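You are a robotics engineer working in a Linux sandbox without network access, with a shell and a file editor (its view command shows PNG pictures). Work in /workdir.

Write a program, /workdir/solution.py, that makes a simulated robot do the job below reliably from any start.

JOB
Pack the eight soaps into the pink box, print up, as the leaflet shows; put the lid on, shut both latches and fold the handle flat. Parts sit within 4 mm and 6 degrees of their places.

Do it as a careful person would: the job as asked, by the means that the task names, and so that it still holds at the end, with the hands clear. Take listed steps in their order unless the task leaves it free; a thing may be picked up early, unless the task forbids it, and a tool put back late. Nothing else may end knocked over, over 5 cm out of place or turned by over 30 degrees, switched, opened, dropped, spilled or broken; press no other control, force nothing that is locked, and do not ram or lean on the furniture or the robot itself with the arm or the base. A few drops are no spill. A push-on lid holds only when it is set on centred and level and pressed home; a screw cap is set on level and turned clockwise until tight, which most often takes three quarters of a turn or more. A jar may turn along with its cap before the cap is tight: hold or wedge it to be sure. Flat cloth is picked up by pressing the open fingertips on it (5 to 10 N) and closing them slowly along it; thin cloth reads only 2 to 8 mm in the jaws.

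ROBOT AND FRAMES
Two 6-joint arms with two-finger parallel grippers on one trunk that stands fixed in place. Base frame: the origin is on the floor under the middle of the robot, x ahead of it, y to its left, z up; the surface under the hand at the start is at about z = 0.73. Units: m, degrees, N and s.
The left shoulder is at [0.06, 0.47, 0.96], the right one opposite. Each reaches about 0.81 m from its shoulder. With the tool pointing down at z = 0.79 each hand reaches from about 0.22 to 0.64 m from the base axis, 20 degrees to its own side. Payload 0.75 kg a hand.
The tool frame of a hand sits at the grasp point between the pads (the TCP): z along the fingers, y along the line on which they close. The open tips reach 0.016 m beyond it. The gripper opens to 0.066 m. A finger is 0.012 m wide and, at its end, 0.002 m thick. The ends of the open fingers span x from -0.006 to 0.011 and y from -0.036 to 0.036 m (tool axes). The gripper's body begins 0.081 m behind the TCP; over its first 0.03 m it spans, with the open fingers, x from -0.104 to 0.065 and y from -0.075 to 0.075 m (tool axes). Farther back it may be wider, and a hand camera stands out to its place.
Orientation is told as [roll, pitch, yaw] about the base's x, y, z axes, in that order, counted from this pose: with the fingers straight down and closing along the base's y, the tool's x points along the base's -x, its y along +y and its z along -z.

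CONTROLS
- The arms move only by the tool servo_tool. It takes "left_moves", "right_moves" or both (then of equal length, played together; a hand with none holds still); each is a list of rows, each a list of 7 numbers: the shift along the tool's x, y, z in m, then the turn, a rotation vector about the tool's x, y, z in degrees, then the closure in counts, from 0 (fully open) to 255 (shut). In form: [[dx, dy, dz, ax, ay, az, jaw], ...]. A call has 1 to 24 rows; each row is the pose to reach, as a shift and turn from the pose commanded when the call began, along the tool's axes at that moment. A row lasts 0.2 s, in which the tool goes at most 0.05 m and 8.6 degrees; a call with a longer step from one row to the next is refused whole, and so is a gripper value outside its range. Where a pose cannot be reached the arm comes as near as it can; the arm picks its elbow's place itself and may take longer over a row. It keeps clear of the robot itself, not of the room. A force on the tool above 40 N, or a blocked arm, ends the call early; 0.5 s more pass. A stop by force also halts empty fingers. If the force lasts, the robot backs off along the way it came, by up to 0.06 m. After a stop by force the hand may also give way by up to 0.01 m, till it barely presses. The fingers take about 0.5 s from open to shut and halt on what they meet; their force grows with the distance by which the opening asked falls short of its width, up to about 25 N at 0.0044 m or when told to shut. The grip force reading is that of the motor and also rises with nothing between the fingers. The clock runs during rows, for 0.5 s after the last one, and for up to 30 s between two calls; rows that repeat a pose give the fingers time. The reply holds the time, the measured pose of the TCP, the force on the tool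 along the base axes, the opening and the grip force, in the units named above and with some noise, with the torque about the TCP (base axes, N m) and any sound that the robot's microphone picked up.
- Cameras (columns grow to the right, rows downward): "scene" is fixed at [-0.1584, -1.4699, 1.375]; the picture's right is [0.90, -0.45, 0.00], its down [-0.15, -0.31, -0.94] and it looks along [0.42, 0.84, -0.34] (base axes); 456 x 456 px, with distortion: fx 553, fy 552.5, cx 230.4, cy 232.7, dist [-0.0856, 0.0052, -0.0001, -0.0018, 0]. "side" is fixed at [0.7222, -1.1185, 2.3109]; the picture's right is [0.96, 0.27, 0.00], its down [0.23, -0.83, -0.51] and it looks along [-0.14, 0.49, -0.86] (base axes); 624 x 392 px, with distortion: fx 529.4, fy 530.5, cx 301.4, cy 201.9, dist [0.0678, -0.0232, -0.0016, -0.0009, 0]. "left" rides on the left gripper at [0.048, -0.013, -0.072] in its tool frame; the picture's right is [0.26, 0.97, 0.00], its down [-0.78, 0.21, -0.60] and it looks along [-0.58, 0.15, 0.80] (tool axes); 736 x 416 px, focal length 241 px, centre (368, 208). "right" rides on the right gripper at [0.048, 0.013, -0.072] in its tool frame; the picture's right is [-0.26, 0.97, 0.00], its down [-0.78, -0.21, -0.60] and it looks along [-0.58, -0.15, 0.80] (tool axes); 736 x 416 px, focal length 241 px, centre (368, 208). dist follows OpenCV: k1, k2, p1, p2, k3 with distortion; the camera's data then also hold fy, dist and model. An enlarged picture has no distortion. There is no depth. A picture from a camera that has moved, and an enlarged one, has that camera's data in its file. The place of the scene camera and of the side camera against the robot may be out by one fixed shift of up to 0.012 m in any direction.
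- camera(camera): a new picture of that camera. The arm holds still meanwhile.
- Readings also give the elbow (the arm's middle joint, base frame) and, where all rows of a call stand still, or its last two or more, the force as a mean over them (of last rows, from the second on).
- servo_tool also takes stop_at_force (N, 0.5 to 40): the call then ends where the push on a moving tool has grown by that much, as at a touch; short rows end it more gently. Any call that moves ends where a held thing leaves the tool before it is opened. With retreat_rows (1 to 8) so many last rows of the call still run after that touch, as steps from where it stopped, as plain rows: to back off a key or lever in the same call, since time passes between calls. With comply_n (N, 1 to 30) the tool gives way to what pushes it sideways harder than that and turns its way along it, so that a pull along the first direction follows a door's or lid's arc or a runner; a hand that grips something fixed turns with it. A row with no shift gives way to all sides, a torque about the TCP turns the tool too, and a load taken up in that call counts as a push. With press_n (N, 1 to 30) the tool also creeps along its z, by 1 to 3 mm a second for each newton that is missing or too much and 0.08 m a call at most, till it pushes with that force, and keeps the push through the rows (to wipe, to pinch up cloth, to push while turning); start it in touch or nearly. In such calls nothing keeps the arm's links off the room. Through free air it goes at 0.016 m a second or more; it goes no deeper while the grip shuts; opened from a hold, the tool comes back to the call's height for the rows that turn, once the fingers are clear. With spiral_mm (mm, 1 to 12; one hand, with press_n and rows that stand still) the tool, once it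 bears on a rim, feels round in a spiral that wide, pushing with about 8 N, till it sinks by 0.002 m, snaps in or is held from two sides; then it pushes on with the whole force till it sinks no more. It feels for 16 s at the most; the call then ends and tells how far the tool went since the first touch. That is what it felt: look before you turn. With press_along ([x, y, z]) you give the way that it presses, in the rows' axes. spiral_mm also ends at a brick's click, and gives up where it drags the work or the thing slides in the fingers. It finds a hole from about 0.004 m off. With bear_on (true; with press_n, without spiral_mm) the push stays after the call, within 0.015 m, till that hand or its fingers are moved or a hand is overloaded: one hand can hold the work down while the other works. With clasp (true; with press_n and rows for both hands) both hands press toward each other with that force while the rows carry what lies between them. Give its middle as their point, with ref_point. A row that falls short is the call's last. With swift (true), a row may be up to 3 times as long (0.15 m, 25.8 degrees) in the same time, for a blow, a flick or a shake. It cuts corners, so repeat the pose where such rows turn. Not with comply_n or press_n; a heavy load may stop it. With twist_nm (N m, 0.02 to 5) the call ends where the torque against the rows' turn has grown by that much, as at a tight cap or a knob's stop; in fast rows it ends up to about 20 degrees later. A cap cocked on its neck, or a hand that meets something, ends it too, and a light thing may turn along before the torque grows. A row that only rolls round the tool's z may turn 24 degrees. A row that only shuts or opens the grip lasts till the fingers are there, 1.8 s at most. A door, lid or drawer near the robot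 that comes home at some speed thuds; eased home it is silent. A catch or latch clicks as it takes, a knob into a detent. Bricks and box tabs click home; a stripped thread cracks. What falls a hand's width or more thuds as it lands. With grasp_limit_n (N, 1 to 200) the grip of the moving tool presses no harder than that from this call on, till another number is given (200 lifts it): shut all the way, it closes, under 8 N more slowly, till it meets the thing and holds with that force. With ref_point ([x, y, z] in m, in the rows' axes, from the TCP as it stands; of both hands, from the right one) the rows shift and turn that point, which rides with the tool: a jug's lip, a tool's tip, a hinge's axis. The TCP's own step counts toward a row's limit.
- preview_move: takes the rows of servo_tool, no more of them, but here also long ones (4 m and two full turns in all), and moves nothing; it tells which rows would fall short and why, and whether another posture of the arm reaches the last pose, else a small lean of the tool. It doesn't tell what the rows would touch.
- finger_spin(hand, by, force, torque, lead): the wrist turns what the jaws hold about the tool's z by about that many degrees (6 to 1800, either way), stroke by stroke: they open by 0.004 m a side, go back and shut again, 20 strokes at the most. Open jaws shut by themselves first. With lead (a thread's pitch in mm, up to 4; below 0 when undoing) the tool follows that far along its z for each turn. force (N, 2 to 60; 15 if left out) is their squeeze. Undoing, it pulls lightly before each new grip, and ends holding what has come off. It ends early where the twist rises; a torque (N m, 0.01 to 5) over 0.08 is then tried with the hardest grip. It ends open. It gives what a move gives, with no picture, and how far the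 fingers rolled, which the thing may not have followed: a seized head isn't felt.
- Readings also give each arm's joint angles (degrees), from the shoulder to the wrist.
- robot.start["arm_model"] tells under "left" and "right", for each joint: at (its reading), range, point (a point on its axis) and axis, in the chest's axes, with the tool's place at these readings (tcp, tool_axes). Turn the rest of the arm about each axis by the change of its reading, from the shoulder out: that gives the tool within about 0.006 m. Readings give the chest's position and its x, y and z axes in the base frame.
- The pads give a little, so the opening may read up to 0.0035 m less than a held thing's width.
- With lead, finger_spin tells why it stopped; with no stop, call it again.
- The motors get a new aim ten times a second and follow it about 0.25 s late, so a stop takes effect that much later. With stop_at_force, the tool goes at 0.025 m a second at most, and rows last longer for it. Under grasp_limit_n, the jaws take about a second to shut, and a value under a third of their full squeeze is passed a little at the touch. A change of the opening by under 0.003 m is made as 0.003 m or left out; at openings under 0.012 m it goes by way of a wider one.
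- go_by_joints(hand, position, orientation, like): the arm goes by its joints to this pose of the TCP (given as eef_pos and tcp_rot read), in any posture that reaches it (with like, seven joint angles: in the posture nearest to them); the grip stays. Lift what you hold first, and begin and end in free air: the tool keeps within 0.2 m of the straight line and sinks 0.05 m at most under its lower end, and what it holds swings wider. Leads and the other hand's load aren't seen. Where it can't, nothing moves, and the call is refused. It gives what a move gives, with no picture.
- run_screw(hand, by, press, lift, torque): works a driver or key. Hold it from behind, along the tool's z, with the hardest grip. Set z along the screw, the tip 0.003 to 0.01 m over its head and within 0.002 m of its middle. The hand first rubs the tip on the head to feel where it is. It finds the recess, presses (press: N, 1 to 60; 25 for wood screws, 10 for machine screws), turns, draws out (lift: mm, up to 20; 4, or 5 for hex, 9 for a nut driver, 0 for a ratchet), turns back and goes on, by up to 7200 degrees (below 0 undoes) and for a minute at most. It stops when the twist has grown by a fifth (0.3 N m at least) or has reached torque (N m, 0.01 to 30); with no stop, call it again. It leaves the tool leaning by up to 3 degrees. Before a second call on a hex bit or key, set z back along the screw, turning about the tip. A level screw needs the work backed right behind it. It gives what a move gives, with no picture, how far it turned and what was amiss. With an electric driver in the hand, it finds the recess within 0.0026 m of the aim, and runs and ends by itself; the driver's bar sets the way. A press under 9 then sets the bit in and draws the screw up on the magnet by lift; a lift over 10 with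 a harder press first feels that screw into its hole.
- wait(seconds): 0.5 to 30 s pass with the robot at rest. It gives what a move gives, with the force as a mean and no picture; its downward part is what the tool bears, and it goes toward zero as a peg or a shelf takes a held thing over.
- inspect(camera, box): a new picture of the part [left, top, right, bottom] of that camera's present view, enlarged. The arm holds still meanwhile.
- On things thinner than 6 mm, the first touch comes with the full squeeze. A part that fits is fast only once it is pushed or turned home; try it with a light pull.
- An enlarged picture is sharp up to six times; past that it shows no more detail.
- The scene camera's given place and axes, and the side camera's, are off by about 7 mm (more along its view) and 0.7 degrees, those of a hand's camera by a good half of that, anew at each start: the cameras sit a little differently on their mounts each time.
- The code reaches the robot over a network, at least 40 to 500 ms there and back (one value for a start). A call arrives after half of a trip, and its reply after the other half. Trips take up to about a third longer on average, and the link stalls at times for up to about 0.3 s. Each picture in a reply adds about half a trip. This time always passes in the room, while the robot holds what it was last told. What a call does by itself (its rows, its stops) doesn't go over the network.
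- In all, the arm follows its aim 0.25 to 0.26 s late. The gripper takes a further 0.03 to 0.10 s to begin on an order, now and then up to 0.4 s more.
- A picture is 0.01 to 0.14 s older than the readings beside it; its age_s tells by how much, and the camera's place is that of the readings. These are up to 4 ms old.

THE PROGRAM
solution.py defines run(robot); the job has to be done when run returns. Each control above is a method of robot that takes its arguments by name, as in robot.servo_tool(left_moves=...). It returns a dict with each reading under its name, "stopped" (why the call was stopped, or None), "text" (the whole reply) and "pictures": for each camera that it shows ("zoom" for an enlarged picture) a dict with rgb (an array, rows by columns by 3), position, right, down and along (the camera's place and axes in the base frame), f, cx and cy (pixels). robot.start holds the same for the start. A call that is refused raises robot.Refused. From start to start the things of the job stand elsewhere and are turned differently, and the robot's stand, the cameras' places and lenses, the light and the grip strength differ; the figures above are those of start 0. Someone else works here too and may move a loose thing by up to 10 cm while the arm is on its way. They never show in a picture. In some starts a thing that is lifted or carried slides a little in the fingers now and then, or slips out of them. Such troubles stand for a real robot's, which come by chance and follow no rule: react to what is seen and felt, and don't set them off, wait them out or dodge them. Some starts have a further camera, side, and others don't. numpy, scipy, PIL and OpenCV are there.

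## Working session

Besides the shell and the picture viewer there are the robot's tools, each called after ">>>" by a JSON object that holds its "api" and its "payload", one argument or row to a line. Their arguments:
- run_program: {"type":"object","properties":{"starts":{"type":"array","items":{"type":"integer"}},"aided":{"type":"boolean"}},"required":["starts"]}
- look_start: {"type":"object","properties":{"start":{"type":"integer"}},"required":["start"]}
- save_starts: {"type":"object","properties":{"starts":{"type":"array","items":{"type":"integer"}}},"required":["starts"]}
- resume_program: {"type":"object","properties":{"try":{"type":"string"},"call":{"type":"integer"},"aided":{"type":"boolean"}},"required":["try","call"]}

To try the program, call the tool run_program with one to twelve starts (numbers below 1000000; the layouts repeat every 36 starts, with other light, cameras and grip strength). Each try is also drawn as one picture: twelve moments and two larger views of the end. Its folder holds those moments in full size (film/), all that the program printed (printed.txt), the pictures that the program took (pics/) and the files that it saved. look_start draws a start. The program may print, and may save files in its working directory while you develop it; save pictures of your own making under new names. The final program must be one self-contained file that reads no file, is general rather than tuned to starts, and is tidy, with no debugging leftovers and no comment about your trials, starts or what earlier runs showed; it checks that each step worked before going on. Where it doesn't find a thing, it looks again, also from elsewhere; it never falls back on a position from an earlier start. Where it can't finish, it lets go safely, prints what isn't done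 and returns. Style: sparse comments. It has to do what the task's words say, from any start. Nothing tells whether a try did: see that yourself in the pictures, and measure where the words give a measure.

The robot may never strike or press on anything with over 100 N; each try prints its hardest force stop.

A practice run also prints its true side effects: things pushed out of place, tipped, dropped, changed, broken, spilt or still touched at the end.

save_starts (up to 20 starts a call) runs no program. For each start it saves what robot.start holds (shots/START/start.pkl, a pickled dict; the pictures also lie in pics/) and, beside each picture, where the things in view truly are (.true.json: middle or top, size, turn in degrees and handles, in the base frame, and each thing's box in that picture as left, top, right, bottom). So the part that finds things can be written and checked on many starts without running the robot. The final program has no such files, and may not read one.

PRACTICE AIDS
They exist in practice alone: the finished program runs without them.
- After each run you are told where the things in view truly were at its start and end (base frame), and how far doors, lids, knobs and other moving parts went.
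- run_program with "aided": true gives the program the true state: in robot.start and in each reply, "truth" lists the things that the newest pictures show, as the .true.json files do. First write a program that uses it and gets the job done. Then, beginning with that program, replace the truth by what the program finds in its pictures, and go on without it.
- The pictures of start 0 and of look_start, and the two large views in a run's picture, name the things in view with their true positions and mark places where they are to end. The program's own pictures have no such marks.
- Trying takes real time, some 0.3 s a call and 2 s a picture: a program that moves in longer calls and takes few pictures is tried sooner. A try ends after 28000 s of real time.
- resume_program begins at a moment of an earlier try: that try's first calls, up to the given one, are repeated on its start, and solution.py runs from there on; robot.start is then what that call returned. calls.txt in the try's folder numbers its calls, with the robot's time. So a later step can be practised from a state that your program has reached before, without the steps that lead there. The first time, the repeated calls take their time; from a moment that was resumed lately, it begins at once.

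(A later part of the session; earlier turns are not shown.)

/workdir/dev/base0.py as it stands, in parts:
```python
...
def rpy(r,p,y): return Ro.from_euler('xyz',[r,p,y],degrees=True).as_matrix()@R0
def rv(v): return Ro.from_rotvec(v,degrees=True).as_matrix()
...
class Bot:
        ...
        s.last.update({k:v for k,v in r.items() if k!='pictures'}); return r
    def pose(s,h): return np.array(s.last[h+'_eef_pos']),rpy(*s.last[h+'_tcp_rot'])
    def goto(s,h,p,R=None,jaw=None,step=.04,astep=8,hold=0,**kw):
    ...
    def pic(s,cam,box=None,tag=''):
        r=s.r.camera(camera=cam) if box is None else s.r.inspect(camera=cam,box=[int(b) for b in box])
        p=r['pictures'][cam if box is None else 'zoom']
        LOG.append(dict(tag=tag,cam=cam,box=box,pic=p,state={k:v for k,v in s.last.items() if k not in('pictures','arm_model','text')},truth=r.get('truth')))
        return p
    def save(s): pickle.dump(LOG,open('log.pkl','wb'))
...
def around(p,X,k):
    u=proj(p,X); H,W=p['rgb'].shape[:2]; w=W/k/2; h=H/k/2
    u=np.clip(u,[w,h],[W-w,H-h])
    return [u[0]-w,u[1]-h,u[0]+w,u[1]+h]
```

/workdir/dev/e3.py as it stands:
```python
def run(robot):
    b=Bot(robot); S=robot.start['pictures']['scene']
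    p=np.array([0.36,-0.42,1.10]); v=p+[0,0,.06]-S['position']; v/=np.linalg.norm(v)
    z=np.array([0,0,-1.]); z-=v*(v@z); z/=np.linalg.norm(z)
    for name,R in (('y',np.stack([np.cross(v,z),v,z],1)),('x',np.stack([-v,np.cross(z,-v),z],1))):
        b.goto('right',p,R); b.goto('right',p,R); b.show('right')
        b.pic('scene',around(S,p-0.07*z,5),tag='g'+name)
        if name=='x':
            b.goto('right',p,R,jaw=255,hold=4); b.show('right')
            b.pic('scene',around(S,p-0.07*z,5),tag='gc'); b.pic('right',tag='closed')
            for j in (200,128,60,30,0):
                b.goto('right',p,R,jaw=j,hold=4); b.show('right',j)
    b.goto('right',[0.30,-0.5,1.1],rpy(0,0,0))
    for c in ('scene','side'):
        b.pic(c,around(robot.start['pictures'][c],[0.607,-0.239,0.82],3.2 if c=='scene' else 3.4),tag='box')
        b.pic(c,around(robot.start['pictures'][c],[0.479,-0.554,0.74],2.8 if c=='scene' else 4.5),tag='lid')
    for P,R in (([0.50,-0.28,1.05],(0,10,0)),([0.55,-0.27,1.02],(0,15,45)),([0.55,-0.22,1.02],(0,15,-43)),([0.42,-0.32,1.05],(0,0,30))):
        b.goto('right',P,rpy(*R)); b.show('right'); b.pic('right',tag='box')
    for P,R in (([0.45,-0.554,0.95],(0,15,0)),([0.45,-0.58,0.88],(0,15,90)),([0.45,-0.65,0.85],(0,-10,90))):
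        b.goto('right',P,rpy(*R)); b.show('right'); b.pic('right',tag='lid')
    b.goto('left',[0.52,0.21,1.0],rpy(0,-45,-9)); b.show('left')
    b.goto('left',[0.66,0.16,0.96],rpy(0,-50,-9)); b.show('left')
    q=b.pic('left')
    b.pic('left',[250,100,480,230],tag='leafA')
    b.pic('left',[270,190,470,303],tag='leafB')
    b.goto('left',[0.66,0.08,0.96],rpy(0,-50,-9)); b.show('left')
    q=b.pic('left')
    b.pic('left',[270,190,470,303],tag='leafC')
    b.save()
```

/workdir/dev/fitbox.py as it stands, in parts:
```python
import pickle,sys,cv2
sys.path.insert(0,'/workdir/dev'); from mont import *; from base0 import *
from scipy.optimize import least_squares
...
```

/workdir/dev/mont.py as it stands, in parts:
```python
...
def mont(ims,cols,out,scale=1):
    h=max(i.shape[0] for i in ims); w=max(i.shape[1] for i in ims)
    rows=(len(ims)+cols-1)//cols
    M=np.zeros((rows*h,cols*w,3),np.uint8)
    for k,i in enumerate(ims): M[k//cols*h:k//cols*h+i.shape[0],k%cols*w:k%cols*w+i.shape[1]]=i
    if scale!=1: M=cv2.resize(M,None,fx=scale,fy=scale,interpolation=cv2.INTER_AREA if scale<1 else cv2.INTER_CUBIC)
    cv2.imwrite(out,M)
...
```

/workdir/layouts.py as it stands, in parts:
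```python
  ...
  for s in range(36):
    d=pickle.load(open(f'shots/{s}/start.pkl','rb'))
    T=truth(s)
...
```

View /workdir/pics/m.png

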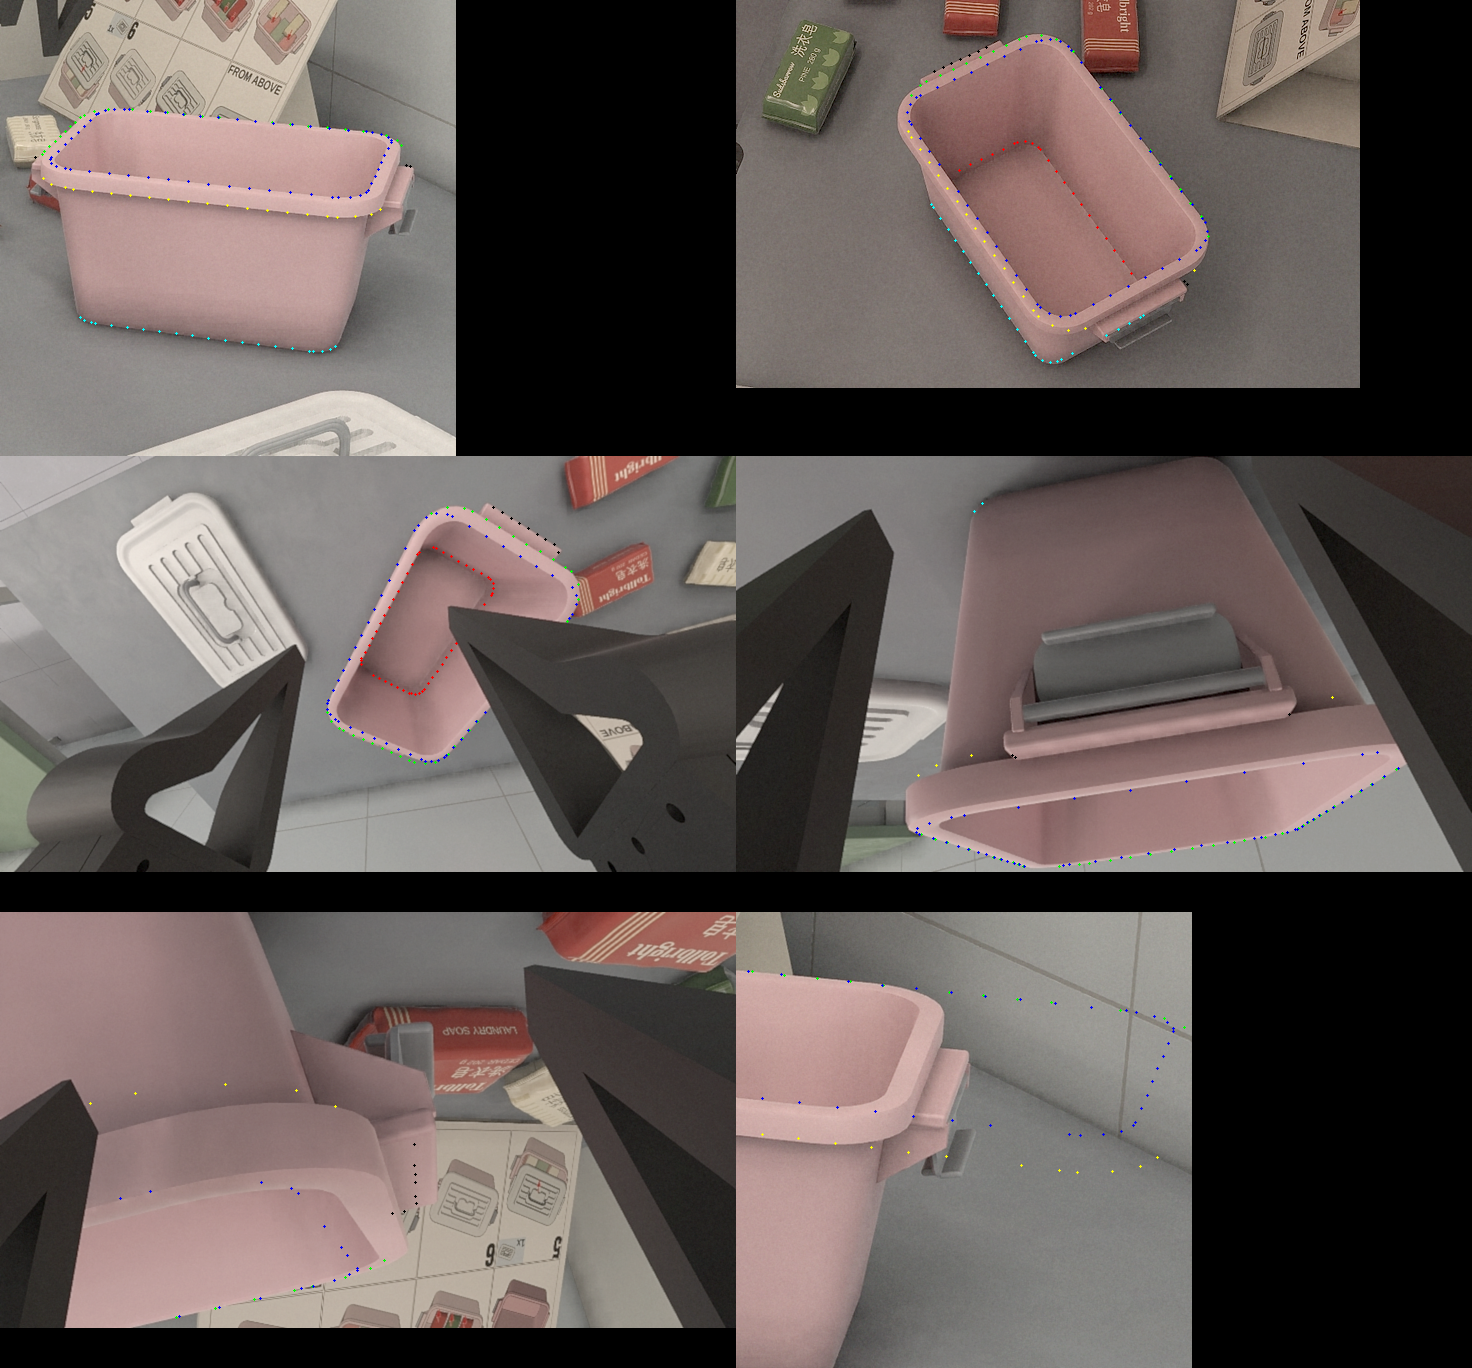

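```bash
cd /workdir; python3 - <<'E'
import pickle,sys,cv2
sys.path.insert(0,'dev'); from mont import *
ims=[]
for s in range(36):
    d=pickle.load(open(f'shots/{s}/start.pkl','rb'))
    i=d['pictures']['left']['rgb'][:,:,::-1]; i=cv2.resize(i[:,90:650],(320,238),interpolation=cv2.INTER_AREA); cv2.putText(i,str(s),(3,18),0,.6,(0,255,255),2); ims.append(i)
mont(ims,6,'pics/m.png')
print(set((c,p['rgb'].shape,p['f']) for s in range(36) for c,p in pickle.load(open(f'shots/{s}/start.pkl','rb'))['pictures'].items() if c in('left','right')))
print([ (pickle.load(open(f'shots/{s}/start.pkl','rb'))['chest position']) for s in range(0,36,4)])
E
```

```text
{('right', (416, 736, 3), 241.3), ('left', (416, 736, 3), 241.3)}
[[-0.0002, 0.0, 0.96], [-0.0001, -0.0001, 0.9599], [-0.0, 0.0, 0.96], [-0.0002, 0.0001, 0.9601], [-0.0001, 0.0001, 0.9601], [0.0, -0.0002, 0.9601], [0.0, -0.0001, 0.96], [0.0002, 0.0, 0.96], [0.0001, 0.0001, 0.9599]]
```

View /workdir/pics/m.png

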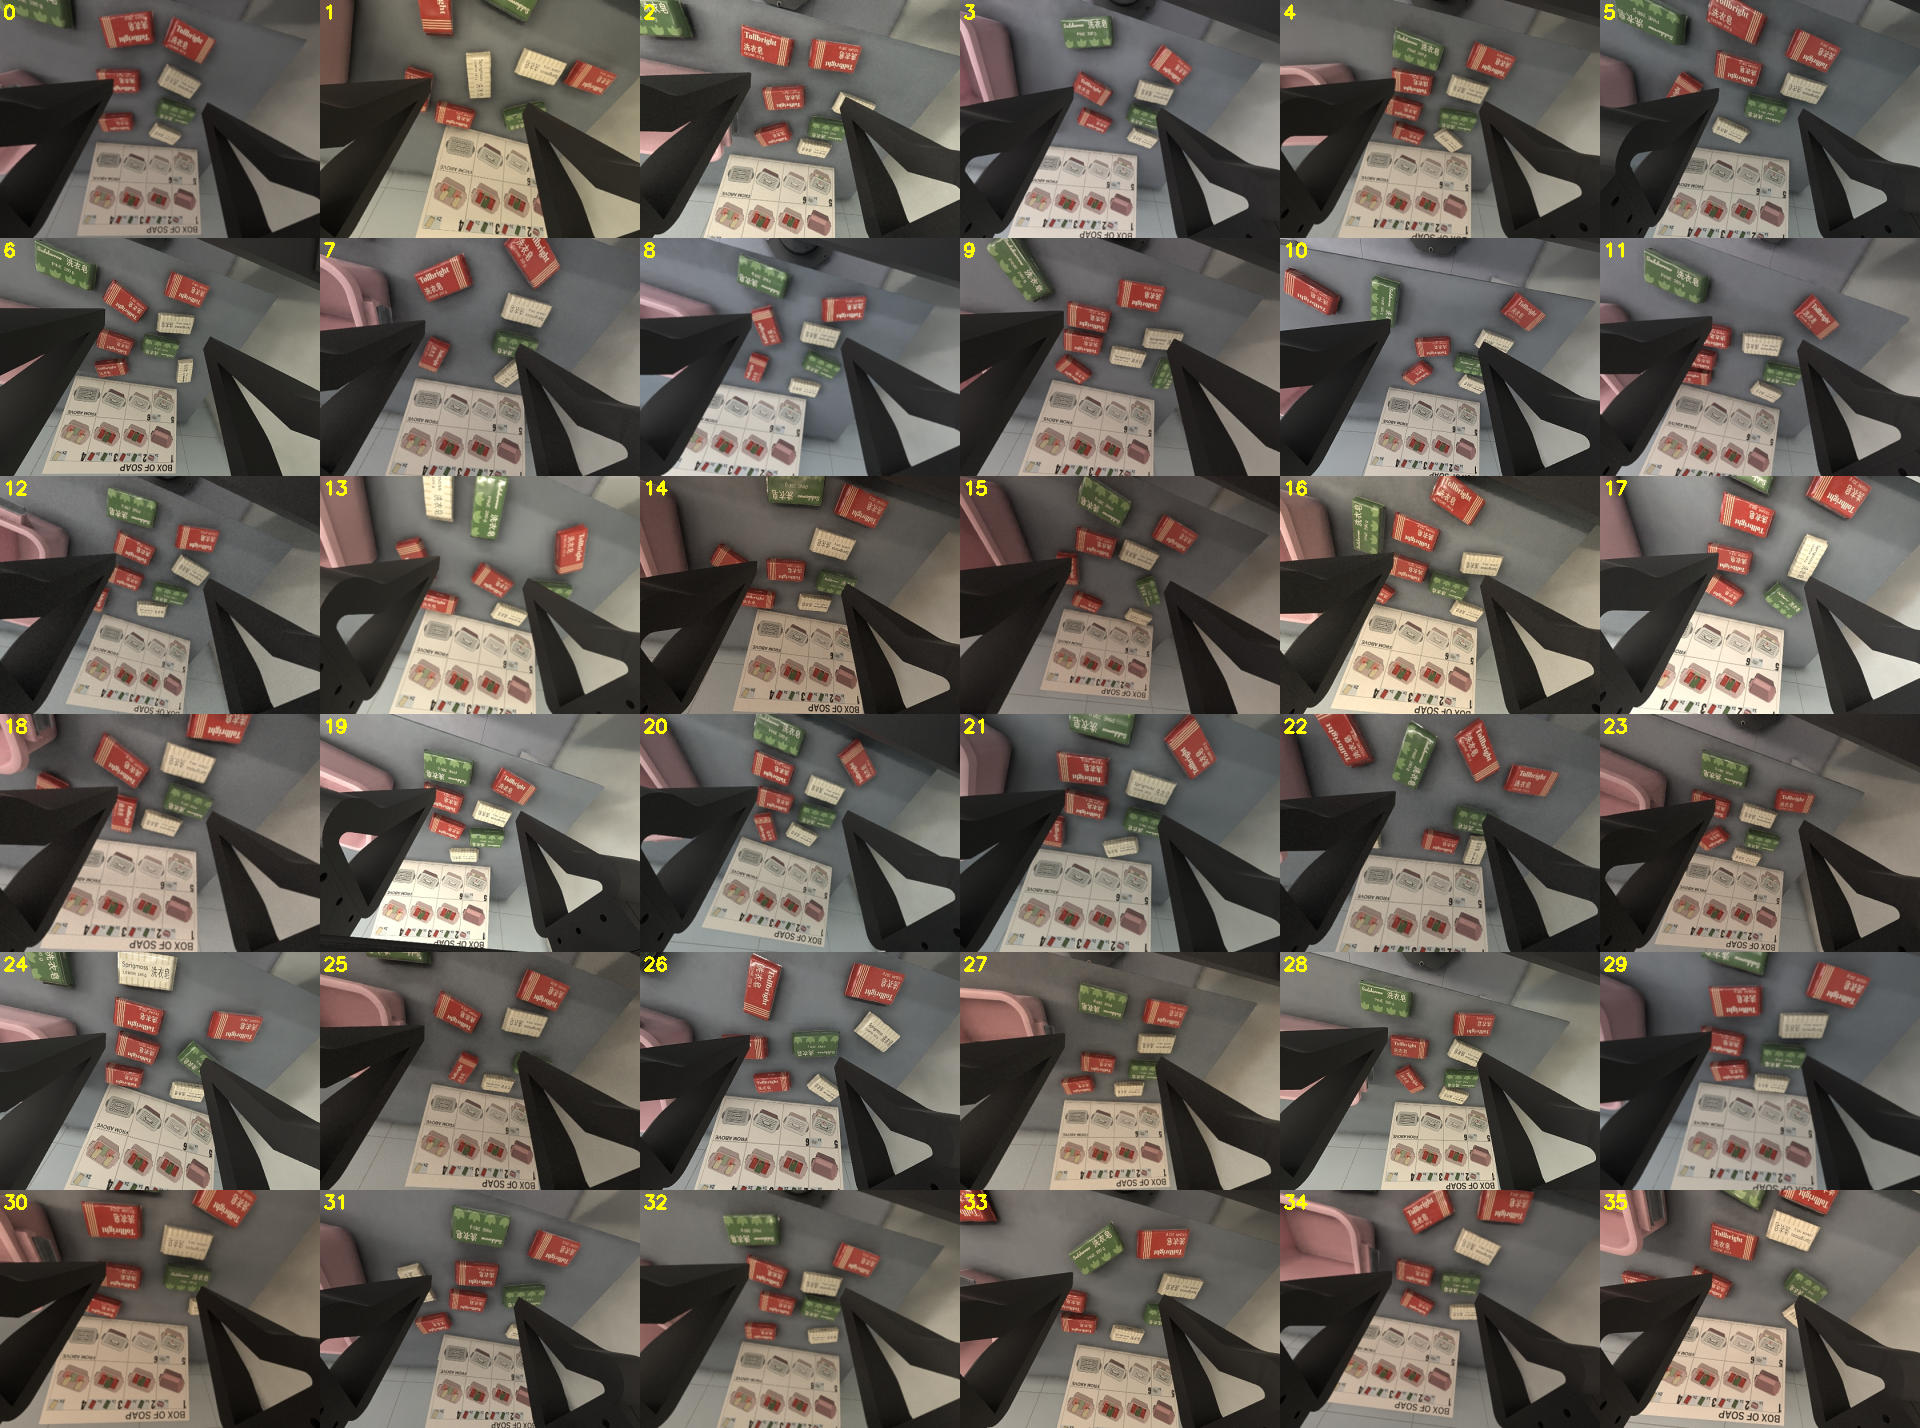

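```bash
cd /workdir; cat > dev/e4.py <<'E'
CAMP={'left':np.array([.048,-.013,-.072]),'right':np.array([.048,.013,-.072])}
def run(robot):
    b=Bot(robot); T=robot.start['truth']; rng=np.random.default_rng(1)
    box=[t for t in T if t['name']=='storage box'][0]; lid=[t for t in T if t['name']=='soap box lid'][0]
    b.goto('left',[.30,.30,1.05],rpy(0,0,0))
    for h in('left','right'):
        for j in (0,60,128,190,255):
            b.goto(h,b.pose(h)[0],jaw=j,hold=3); b.pic(h,tag='finger')
        b.goto(h,b.pose(h)[0],jaw=0,hold=3)
    c=np.array(box['centre']); az=np.degrees(np.arctan2(c[1]+.47,c[0]-.06))
    for k in range(22):
        yaw=az+rng.uniform(-75,75); pit=rng.uniform(-22,10); R=rpy(rng.uniform(-8,8),pit,yaw)
        z=rng.uniform(.93,1.03); back=(z+.07-.88)*np.tan(np.radians(22-pit))
        P=np.array([c[0],c[1],z])-rv([0,0,yaw])@[back-.048+rng.uniform(0,.03),rng.uniform(-.02,.02),0]
        b.goto('right',P,R); b.pic('right',tag='box')
    c=np.array(lid['centre'])
    for k in range(8):
        yaw=-15+rng.uniform(-75,75); pit=rng.uniform(-10,15); R=rpy(rng.uniform(-8,8),pit,yaw)
        z=rng.uniform(.93,.98); back=(z+.07-.75)*np.tan(np.radians(18-pit))
        P=np.array([c[0],c[1],z])-rv([0,0,yaw])@[back-.048,0,0]
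        b.goto('right',P,R); b.pic('right',tag='lid')
    b.goto('right',[.3,-.5,1.0],rpy(0,0,0))
    for t in T:
        c=np.array(t['centre'])
        if t['name']!='soap pack' or np.hypot(c[0]-.06,c[1]-.47)>.56: continue
        for yaw,pit in((0,12),(-70,12)):
            b.goto('left',c-rv([0,0,yaw])@[-.02,0,0]+[0,0,.19],rpy(0,pit,yaw)); p=b.pic('left',tag='soap')
            b.pic('left',around(p,c,2.5),tag='soapz')
    b.save()
E
cat dev/base0.py dev/e4.py > solution.py
```

```text
(no output)
```

>>> {"api": "run_program", "payload": {
  "starts": [4,16,20],
  "aided": true
}}

```text
start 4: the program ran to its end; ended at 145 s after 108 calls; force stops 0; side effects: none; picture: runs/007_start4/film.png
truly, at the start (base frame, m): storage box middle [0.468, -0.27, 0.805], turned 104.0 degrees; soap pack middle [0.291, 0.196, 0.747], turned -96.0 degrees; soap pack middle [0.477, -0.015, 0.747], turned -96.0 degrees; soap pack middle [0.586, 0.16, 0.745], turned -129.0 degrees; soap pack middle [0.302, 0.013, 0.752], turned 83.0 degrees; soap pack middle [0.482, 0.163, 0.752], turned -90.0 degrees; soap pack middle [0.386, 0.005, 0.747], turned -88.0 degrees; soap pack middle [0.581, 0.008, 0.747], turned -103.0 degrees; soap pack middle [0.378, 0.165, 0.745], turned -95.0 degrees; soap box lid middle [0.467, -0.631, 0.741], turned -176.0 degrees; pink box left latch middle [0.506, -0.421, 0.841], turned to 168.0 degrees (shut 0.0, open 168.0); soap lid carry handle middle [0.467, -0.631, 0.773], turned to 90.0 degrees (shut 0.0, open 90.0)
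truly, at the end (base frame, m): storage box middle [0.468, -0.27, 0.805], turned 104.0 degrees; soap pack middle [0.291, 0.196, 0.747], turned -96.0 degrees; soap pack middle [0.477, -0.015, 0.747], turned -96.0 degrees; soap pack middle [0.586, 0.16, 0.745], turned -129.0 degrees; soap pack middle [0.302, 0.013, 0.752], turned 83.0 degrees; soap pack middle [0.482, 0.163, 0.752], turned -90.0 degrees; soap pack middle [0.386, 0.005, 0.747], turned -88.0 degrees; soap pack middle [0.581, 0.008, 0.747], turned -103.0 degrees; soap pack middle [0.378, 0.165, 0.745], turned -95.0 degrees; soap box lid middle [0.467, -0.631, 0.741], turned -176.0 degrees; pink box left latch middle [0.506, -0.421, 0.841], turned to 168.0 degrees (shut 0.0, open 168.0); pink box right latch middle [0.43, -0.119, 0.841], turned to 168.0 degrees (shut 0.0, open 168.0); soap lid carry handle middle [0.467, -0.631, 0.773], turned to 90.0 degrees (shut 0.0, open 90.0); leaflet middle [0.761, 0.068, 0.863], turned -89.0 degrees
truly, parts that move: pink box left latch turns from 0 (shut) to 168 (open) degrees: 168 at the start, 168 to 168 on the way, 168 at the end; soap lid carry handle turns from 0 (shut) to 90 (open) degrees: 90 at the start, 90 to 90 on the way, 90 at the end; pink box right latch turns from 0 (shut) to 168 (open) degrees: 168 at the start, 168 to 168 on the way, 168 at the end
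  ! left hand out of reach, approached as far as the arm can: row 4 (row 4: the arm is stretched; short by 0.003 m and 4.0 degrees)

start 16: the program ran to its end; ended at 132 s after 114 calls; force stops 0; side effects: none; picture: runs/007_start16/film.png
truly, at the start (base frame, m): storage box middle [0.444, -0.268, 0.805], turned 4.0 degrees; soap pack middle [0.23, 0.084, 0.747], turned 78.0 degrees; soap pack middle [0.426, 0.005, 0.747], turned -92.0 degrees; soap pack middle [0.529, 0.241, 0.745], turned -97.0 degrees; soap pack middle [0.349, -0.102, 0.752], turned -180.0 degrees; soap pack middle [0.447, 0.14, 0.752], turned -92.0 degrees; soap pack middle [0.325, 0.008, 0.747], turned -93.0 degrees; soap pack middle [0.526, -0.081, 0.747], turned -114.0 degrees; soap pack middle [0.352, 0.206, 0.745], turned -79.0 degrees; soap box lid middle [0.476, -0.601, 0.741], turned 55.0 degrees; pink box left latch middle [0.289, -0.279, 0.841], turned to 168.0 degrees (shut 0.0, open 168.0)
truly, at the end (base frame, m): storage box middle [0.444, -0.268, 0.805], turned 4.0 degrees; soap pack middle [0.23, 0.084, 0.747], turned 78.0 degrees; soap pack middle [0.426, 0.005, 0.747], turned -92.0 degrees; soap pack middle [0.529, 0.241, 0.745], turned -97.0 degrees; soap pack middle [0.349, -0.102, 0.752], turned -180.0 degrees; soap pack middle [0.447, 0.14, 0.752], turned -92.0 degrees; soap pack middle [0.325, 0.008, 0.747], turned -93.0 degrees; soap pack middle [0.526, -0.081, 0.747], turned -114.0 degrees; soap pack middle [0.352, 0.206, 0.745], turned -79.0 degrees; soap box lid middle [0.476, -0.601, 0.741], turned 55.0 degrees; pink box left latch middle [0.289, -0.279, 0.841], turned to 168.0 degrees (shut 0.0, open 168.0); soap lid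 carry handle middle [0.477, -0.6, 0.773], turned to 90.0 degrees (shut 0.0, open 90.0); leaflet middle [0.706, 0.115, 0.863], turned -91.0 degrees
truly, parts that move: pink box left latch turns from 0 (shut) to 168 (open) degrees: 168 at the start, 168 to 168 on the way, 168 at the end; soap lid carry handle turns from 0 (shut) to 90 (open) degrees: 90 at the start, 90 to 90 on the way, 90 at the end; pink box right latch turns from 0 (shut) to 168 (open) degrees: 168 at the start, 168 to 168 on the way, 168 at the end
  ! left hand out of reach, approached as far as the arm can: row 5 (row 5: the arm is stretched; short by 0.004 m and 6.0 degrees)

start 20: the program ran to its end; ended at 116 s after 126 calls; force stops 0; side effects: none; picture: runs/007_start20/film.png
truly, at the start (base frame, m): storage box middle [0.433, -0.252, 0.805], turned -154.0 degrees; soap pack middle [0.24, 0.259, 0.747], turned -120.0 degrees; soap pack middle [0.414, 0.066, 0.747], turned -88.0 degrees; soap pack middle [0.517, 0.195, 0.745], turned -102.0 degrees; soap pack middle [0.243, 0.035, 0.752], turned 88.0 degrees; soap pack middle [0.422, 0.214, 0.752], turned -87.0 degrees; soap pack middle [0.327, 0.039, 0.747], turned -92.0 degrees; soap pack middle [0.527, 0.061, 0.747], turned -153.0 degrees; soap pack middle [0.336, 0.205, 0.745], turned -91.0 degrees; soap box lid middle [0.401, -0.593, 0.741], turned 30.0 degrees; pink box right latch middle [0.293, -0.32, 0.841], turned to 168.0 degrees (shut 0.0, open 168.0)
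truly, at the end (base frame, m): storage box middle [0.433, -0.252, 0.805], turned -154.0 degrees; soap pack middle [0.24, 0.259, 0.747], turned -120.0 degrees; soap pack middle [0.414, 0.066, 0.747], turned -88.0 degrees; soap pack middle [0.517, 0.195, 0.745], turned -102.0 degrees; soap pack middle [0.243, 0.035, 0.752], turned 88.0 degrees; soap pack middle [0.422, 0.214, 0.752], turned -87.0 degrees; soap pack middle [0.327, 0.039, 0.747], turned -92.0 degrees; soap pack middle [0.527, 0.061, 0.747], turned -153.0 degrees; soap pack middle [0.336, 0.205, 0.745], turned -91.0 degrees; soap box lid middle [0.401, -0.593, 0.741], turned 30.0 degrees; pink box right latch middle [0.293, -0.32, 0.841], turned to 168.0 degrees (shut 0.0, open 168.0); soap lid carry handle middle [0.402, -0.593, 0.773], turned to 90.0 degrees (shut 0.0, open 90.0); leaflet middle [0.73, 0.176, 0.863], turned -96.0 degrees
truly, parts that move: pink box right latch turns from 0 (shut) to 168 (open) degrees: 168 at the start, 168 to 168 on the way, 168 at the end; soap lid carry handle turns from 0 (shut) to 90 (open) degrees: 90 at the start, 90 to 90 on the way, 90 at the end; pink box left latch turns from 0 (shut) to 168 (open) degrees: 168 at the start, 168 to 168 on the way, 168 at the end
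  ! left hand out of reach, approached as far as the arm can: row 1 (row 1: the arm is stretched; short by 0.003 m and 7.0 degrees)
  ! left hand out of reach, approached as far as the arm can: row 5 (row 5: the arm is stretched; short by 0.023 m and 0.0 degrees)
  ! left hand out of reach, approached as far as the arm can: row 1 (row 1: the arm is stretched; short by 0.002 m and 4.0 degrees)
```

```bash
cd /workdir; python3 - <<'E'
import pickle,sys,cv2
sys.path.insert(0,'dev'); from mont import *; from base0 import *
L=pickle.load(open('runs/007_start16/log.pkl','rb'))
print([(l['cam'],l['state'][l['cam']+'_finger_gap']) for l in L[:10]])
ims=[cv2.resize(gam(L[i]['pic']['rgb'][90:330,200:560,::-1].copy(),.5),None,fx=2,fy=2,interpolation=cv2.INTER_CUBIC) for i in (0,2,5,7)]
mont(ims,2,'pics/m.png')
E
```

```text
[('left', 0.0659), ('left', 0.05), ('left', 0.0331), ('left', 0.0169), ('left', 0.0), ('right', 0.0659), ('right', 0.05), ('right', 0.0331), ('right', 0.0169), ('right', 0.0)]
```

View /workdir/pics/m.png

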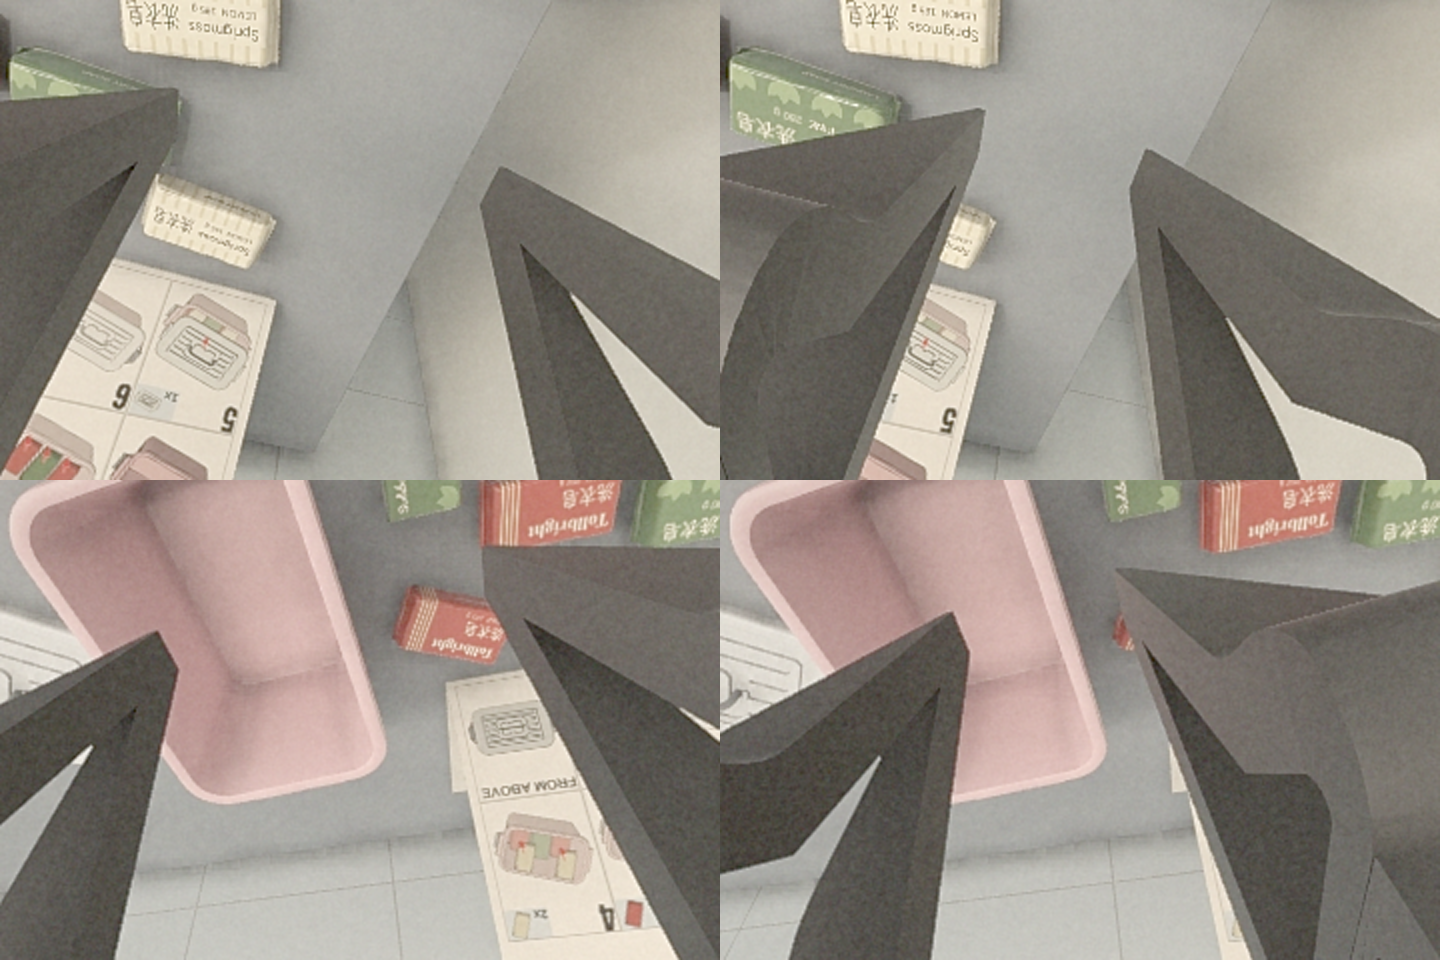

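```bash
cd /workdir; cat > dev/fitfinger.py <<'E'
import pickle,sys,cv2
sys.path.insert(0,'/workdir/dev'); from mont import *; from base0 import *
from scipy.optimize import least_squares
from scipy.ndimage import map_coordinates
from scipy.sparse import lil_matrix
D=[];nom={'left':[],'right':[]}
for s in range(36):
    d=pickle.load(open(f'shots/{s}/start.pkl','rb'))
    for h in('left','right'):
        p=d['pictures'][h]; R=rpy(*d[h+'_tcp_rot'])
        nom[h].append(np.r_[(p['position']-d[h+'_eef_pos'])@R,(np.stack([p['right'],p['down'],p['along']])@R).ravel()])
        D.append(((s,h),d[h+'_finger_gap'],p['rgb']))
for s in(4,16,20):
    for l in pickle.load(open(f'runs/007_start{s}/log.pkl','rb'))[:10]:
        g=l['state'][l['cam']+'_finger_gap']
        if g>.03: D.append(((s,l['cam']),g,l['pic']['rgb']))
nom={h:np.mean(v,0) for h,v in nom.items()}; print({h:np.round(v,4).tolist() for h,v in nom.items()})
keys=sorted(set(d[0] for d in D))
# per finger: A0(x,y) A1(x,y) zt B1x B2x By C1(x,y)
S0=np.tile([.008,.002,.014,.017,.016,.008,-.003,0,-.026,.004],2).astype(float)
def model(S,g):
    P=[];T=[];I=[]
    for k,sg in enumerate((1,-1)):
        ax,ay,a2x,a2y,zt,b1,b2,by,cx,cy=S[k*10:k*10+10]
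        mid=np.array([0,.008,-.015])
        for a,b,ts in(([ax,ay,zt],[a2x,a2y,-.02],np.linspace(.08,.7,8)),([b1,by,zt],[b2,by,zt],np.linspace(.3,.75,4)),([b2,by,zt],[cx,cy,-.04],np.linspace(.08,.9,10))):
            a,b=np.array(a),np.array(b); f=lambda q:(q+[0,g/2,0])*[1,sg,1]
            for t in ts: P.append(f(a+t*(b-a)));T.append((b-a)*[1,sg,1]);I.append(f(mid))
    return np.array(P),np.array(T),np.array(I)
def pr(h,x,P):
    Rc=rv(x[3:])@nom[h][3:].reshape(3,3); d=(P-nom[h][:3]-x[:3])@Rc.T; return d[:,:2]/d[:,2:]*241.3+[368,208]
def frame(h,x,P,T,I):
    u=pr(h,x,P); t=pr(h,x,P+1e-3*T)-u; t/=np.linalg.norm(t,axis=1)[:,None]; n=np.c_[t[:,1],-t[:,0]]
    return u,n*np.sign(((u-pr(h,x,I))*n).sum(1))[:,None]
G=[cv2.GaussianBlur(d[2].astype(np.float32).max(2),(0,0),.7) for d in D]
X=np.zeros((len(keys),6)); S=S0.copy()
def samp(im,q): return map_coordinates(im,[q[...,1]-.5,q[...,0]-.5],order=1,mode='nearest')
def coarse():
  for k,key in enumerate(keys):
    j=[d[0] for d in D].index(key); M=model(S,D[j][1]); lg=np.log(cv2.GaussianBlur(G[j],(0,0),1.5)+5); best=(-9,)
    P=M[0]; _,n=frame(key[1],np.zeros(6),*M)
    g=np.arange(-.008,.0081,.001); O=np.stack(np.meshgrid(g,g,g),-1).reshape(-1,3)
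    u=pr(key[1],np.zeros(6),(P[None]-O[:,None]).reshape(-1,3)).reshape(len(O),-1,2)
    sc=np.clip(samp(lg,u+3*n)-samp(lg,u-3*n),-.2,.35).mean(1); X[k]=0;X[k,:3]=O[sc.argmax()]
for it,rad in enumerate((10,8,6,8,5,4,3,3)):
    if it in(0,3): coarse()
    obs=[]
    for j,(key,g,_) in enumerate(D):
        u,n=frame(key[1],X[keys.index(key)],*model(S,g)); t=np.arange(-rad,rad+.01,.5)
        pf=samp(G[j],u[:,None]+t[None,:,None]*n[:,None]); gr=pf[:,2:]-pf[:,:-2]; tt=t[1:-1]
        k=np.clip((gr/pf[:,1:-1]*np.exp(-.5*(tt/rad*1.3)**2)).argmax(1),2,len(tt)-3); r=np.arange(len(u))
        k=k+np.stack([gr[r,k+o] for o in(-1,0,1)],1).argmax(1)-1
        a,b,c=gr[r,k-1],gr[r,k],gr[r,k+1]; d=tt[k]+.5*np.clip(.5*(a-c)/np.minimum(a-2*b+c,-1e-6),-1,1)
        m=(b>4)&(u[:,1]<410); obs.append((m,u[m]+d[m,None]*n[m],n[m]))
    def res(x):
        S_=x[:20];X_=x[20:].reshape(-1,6); r=[]; cache={}
        for (key,g,_),(m,q,n) in zip(D,obs):
            if g not in cache: cache[g]=model(S_,g)[0]
            r.append(((pr(key[1],X_[keys.index(key)],cache[g][m])-q)*n).sum(1))
        return np.concatenate(r+[(X_/[.008,.008,.008,.8,.8,.8]).ravel(),(S_-S0)/.01])
    sp=lil_matrix((len(res(np.r_[S,X.ravel()])),20+X.size)); i=0
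    for (key,g,_),(m,q,n) in zip(D,obs):
        k=20+6*keys.index(key); sp[i:i+m.sum(),:20]=1; sp[i:i+m.sum(),k:k+6]=1; i+=m.sum()
    for k in range(X.size): sp[i+k,20+k]=1
    for k in range(20): sp[i+X.size+k,k]=1
    o=least_squares(res,np.r_[S,X.ravel()],jac_sparsity=sp,loss='soft_l1',f_scale=.5,x_scale=np.r_[np.full(20,.001),np.tile([.001]*3+[.2]*3,len(X))],max_nfev=25)
    S=o.x[:20];X=o.x[20:].reshape(-1,6); print(it,np.median(np.abs(o.fun[:i])),np.percentile(np.abs(o.fun[:i]),95))
print(np.round(S.reshape(2,10)*1000,2)); print('mean',X.mean(0),'std',X.std(0),'max',np.abs(X).max(0))
pickle.dump((keys,X,S,nom),open('dev/finger.pkl','wb'))
E
time python3 dev/fitfinger.py
```

```text
{'left': [0.0483, -0.0128, -0.0718, 0.256, 0.9667, 0.0002, -0.7758, 0.2055, -0.5966, -0.5768, 0.1526, 0.8025], 'right': [0.0482, 0.013, -0.0726, -0.256, 0.9667, 0.0002, -0.7758, -0.2053, -0.5966, -0.5767, -0.1529, 0.8025]}
0 0.12637520820208503 0.49494683859625505
1 0.1207243373911289 0.44416176884480424
2 0.09512948449660225 0.43335926687026194
3 0.11496721749225047 0.4050355156363846
4 0.09125751906177974 0.3959889532330248
5 0.09290899372857386 0.40340623168369655
6 0.09070259566646491 0.41887650239242186
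7 0.08937162364033155 0.4013617602434846
[[ 8.500e+00  2.160e+00  1.584e+01  1.732e+01  1.572e+01  7.750e+00
  -1.210e+00 -1.900e-01 -2.113e+01  5.350e+00]
 [ 8.620e+00  2.450e+00  1.589e+01  1.739e+01  1.539e+01  8.070e+00
  -1.070e+00 -1.000e-02 -2.098e+01  5.480e+00]]
mean [-6.55218855e-05  5.06351774e-06  2.21544391e-04  1.08123923e-02
  2.27289066e-02  5.07881397e-04] std [0.00354294 0.00231081 0.00415752 0.23828838 0.35370027 0.29892579] max [0.00847263 0.00552599 0.0128848  0.74974825 2.09215369 1.13273168]
real	0m30.059s
user	0m32.880s
sys	0m0.314s
```

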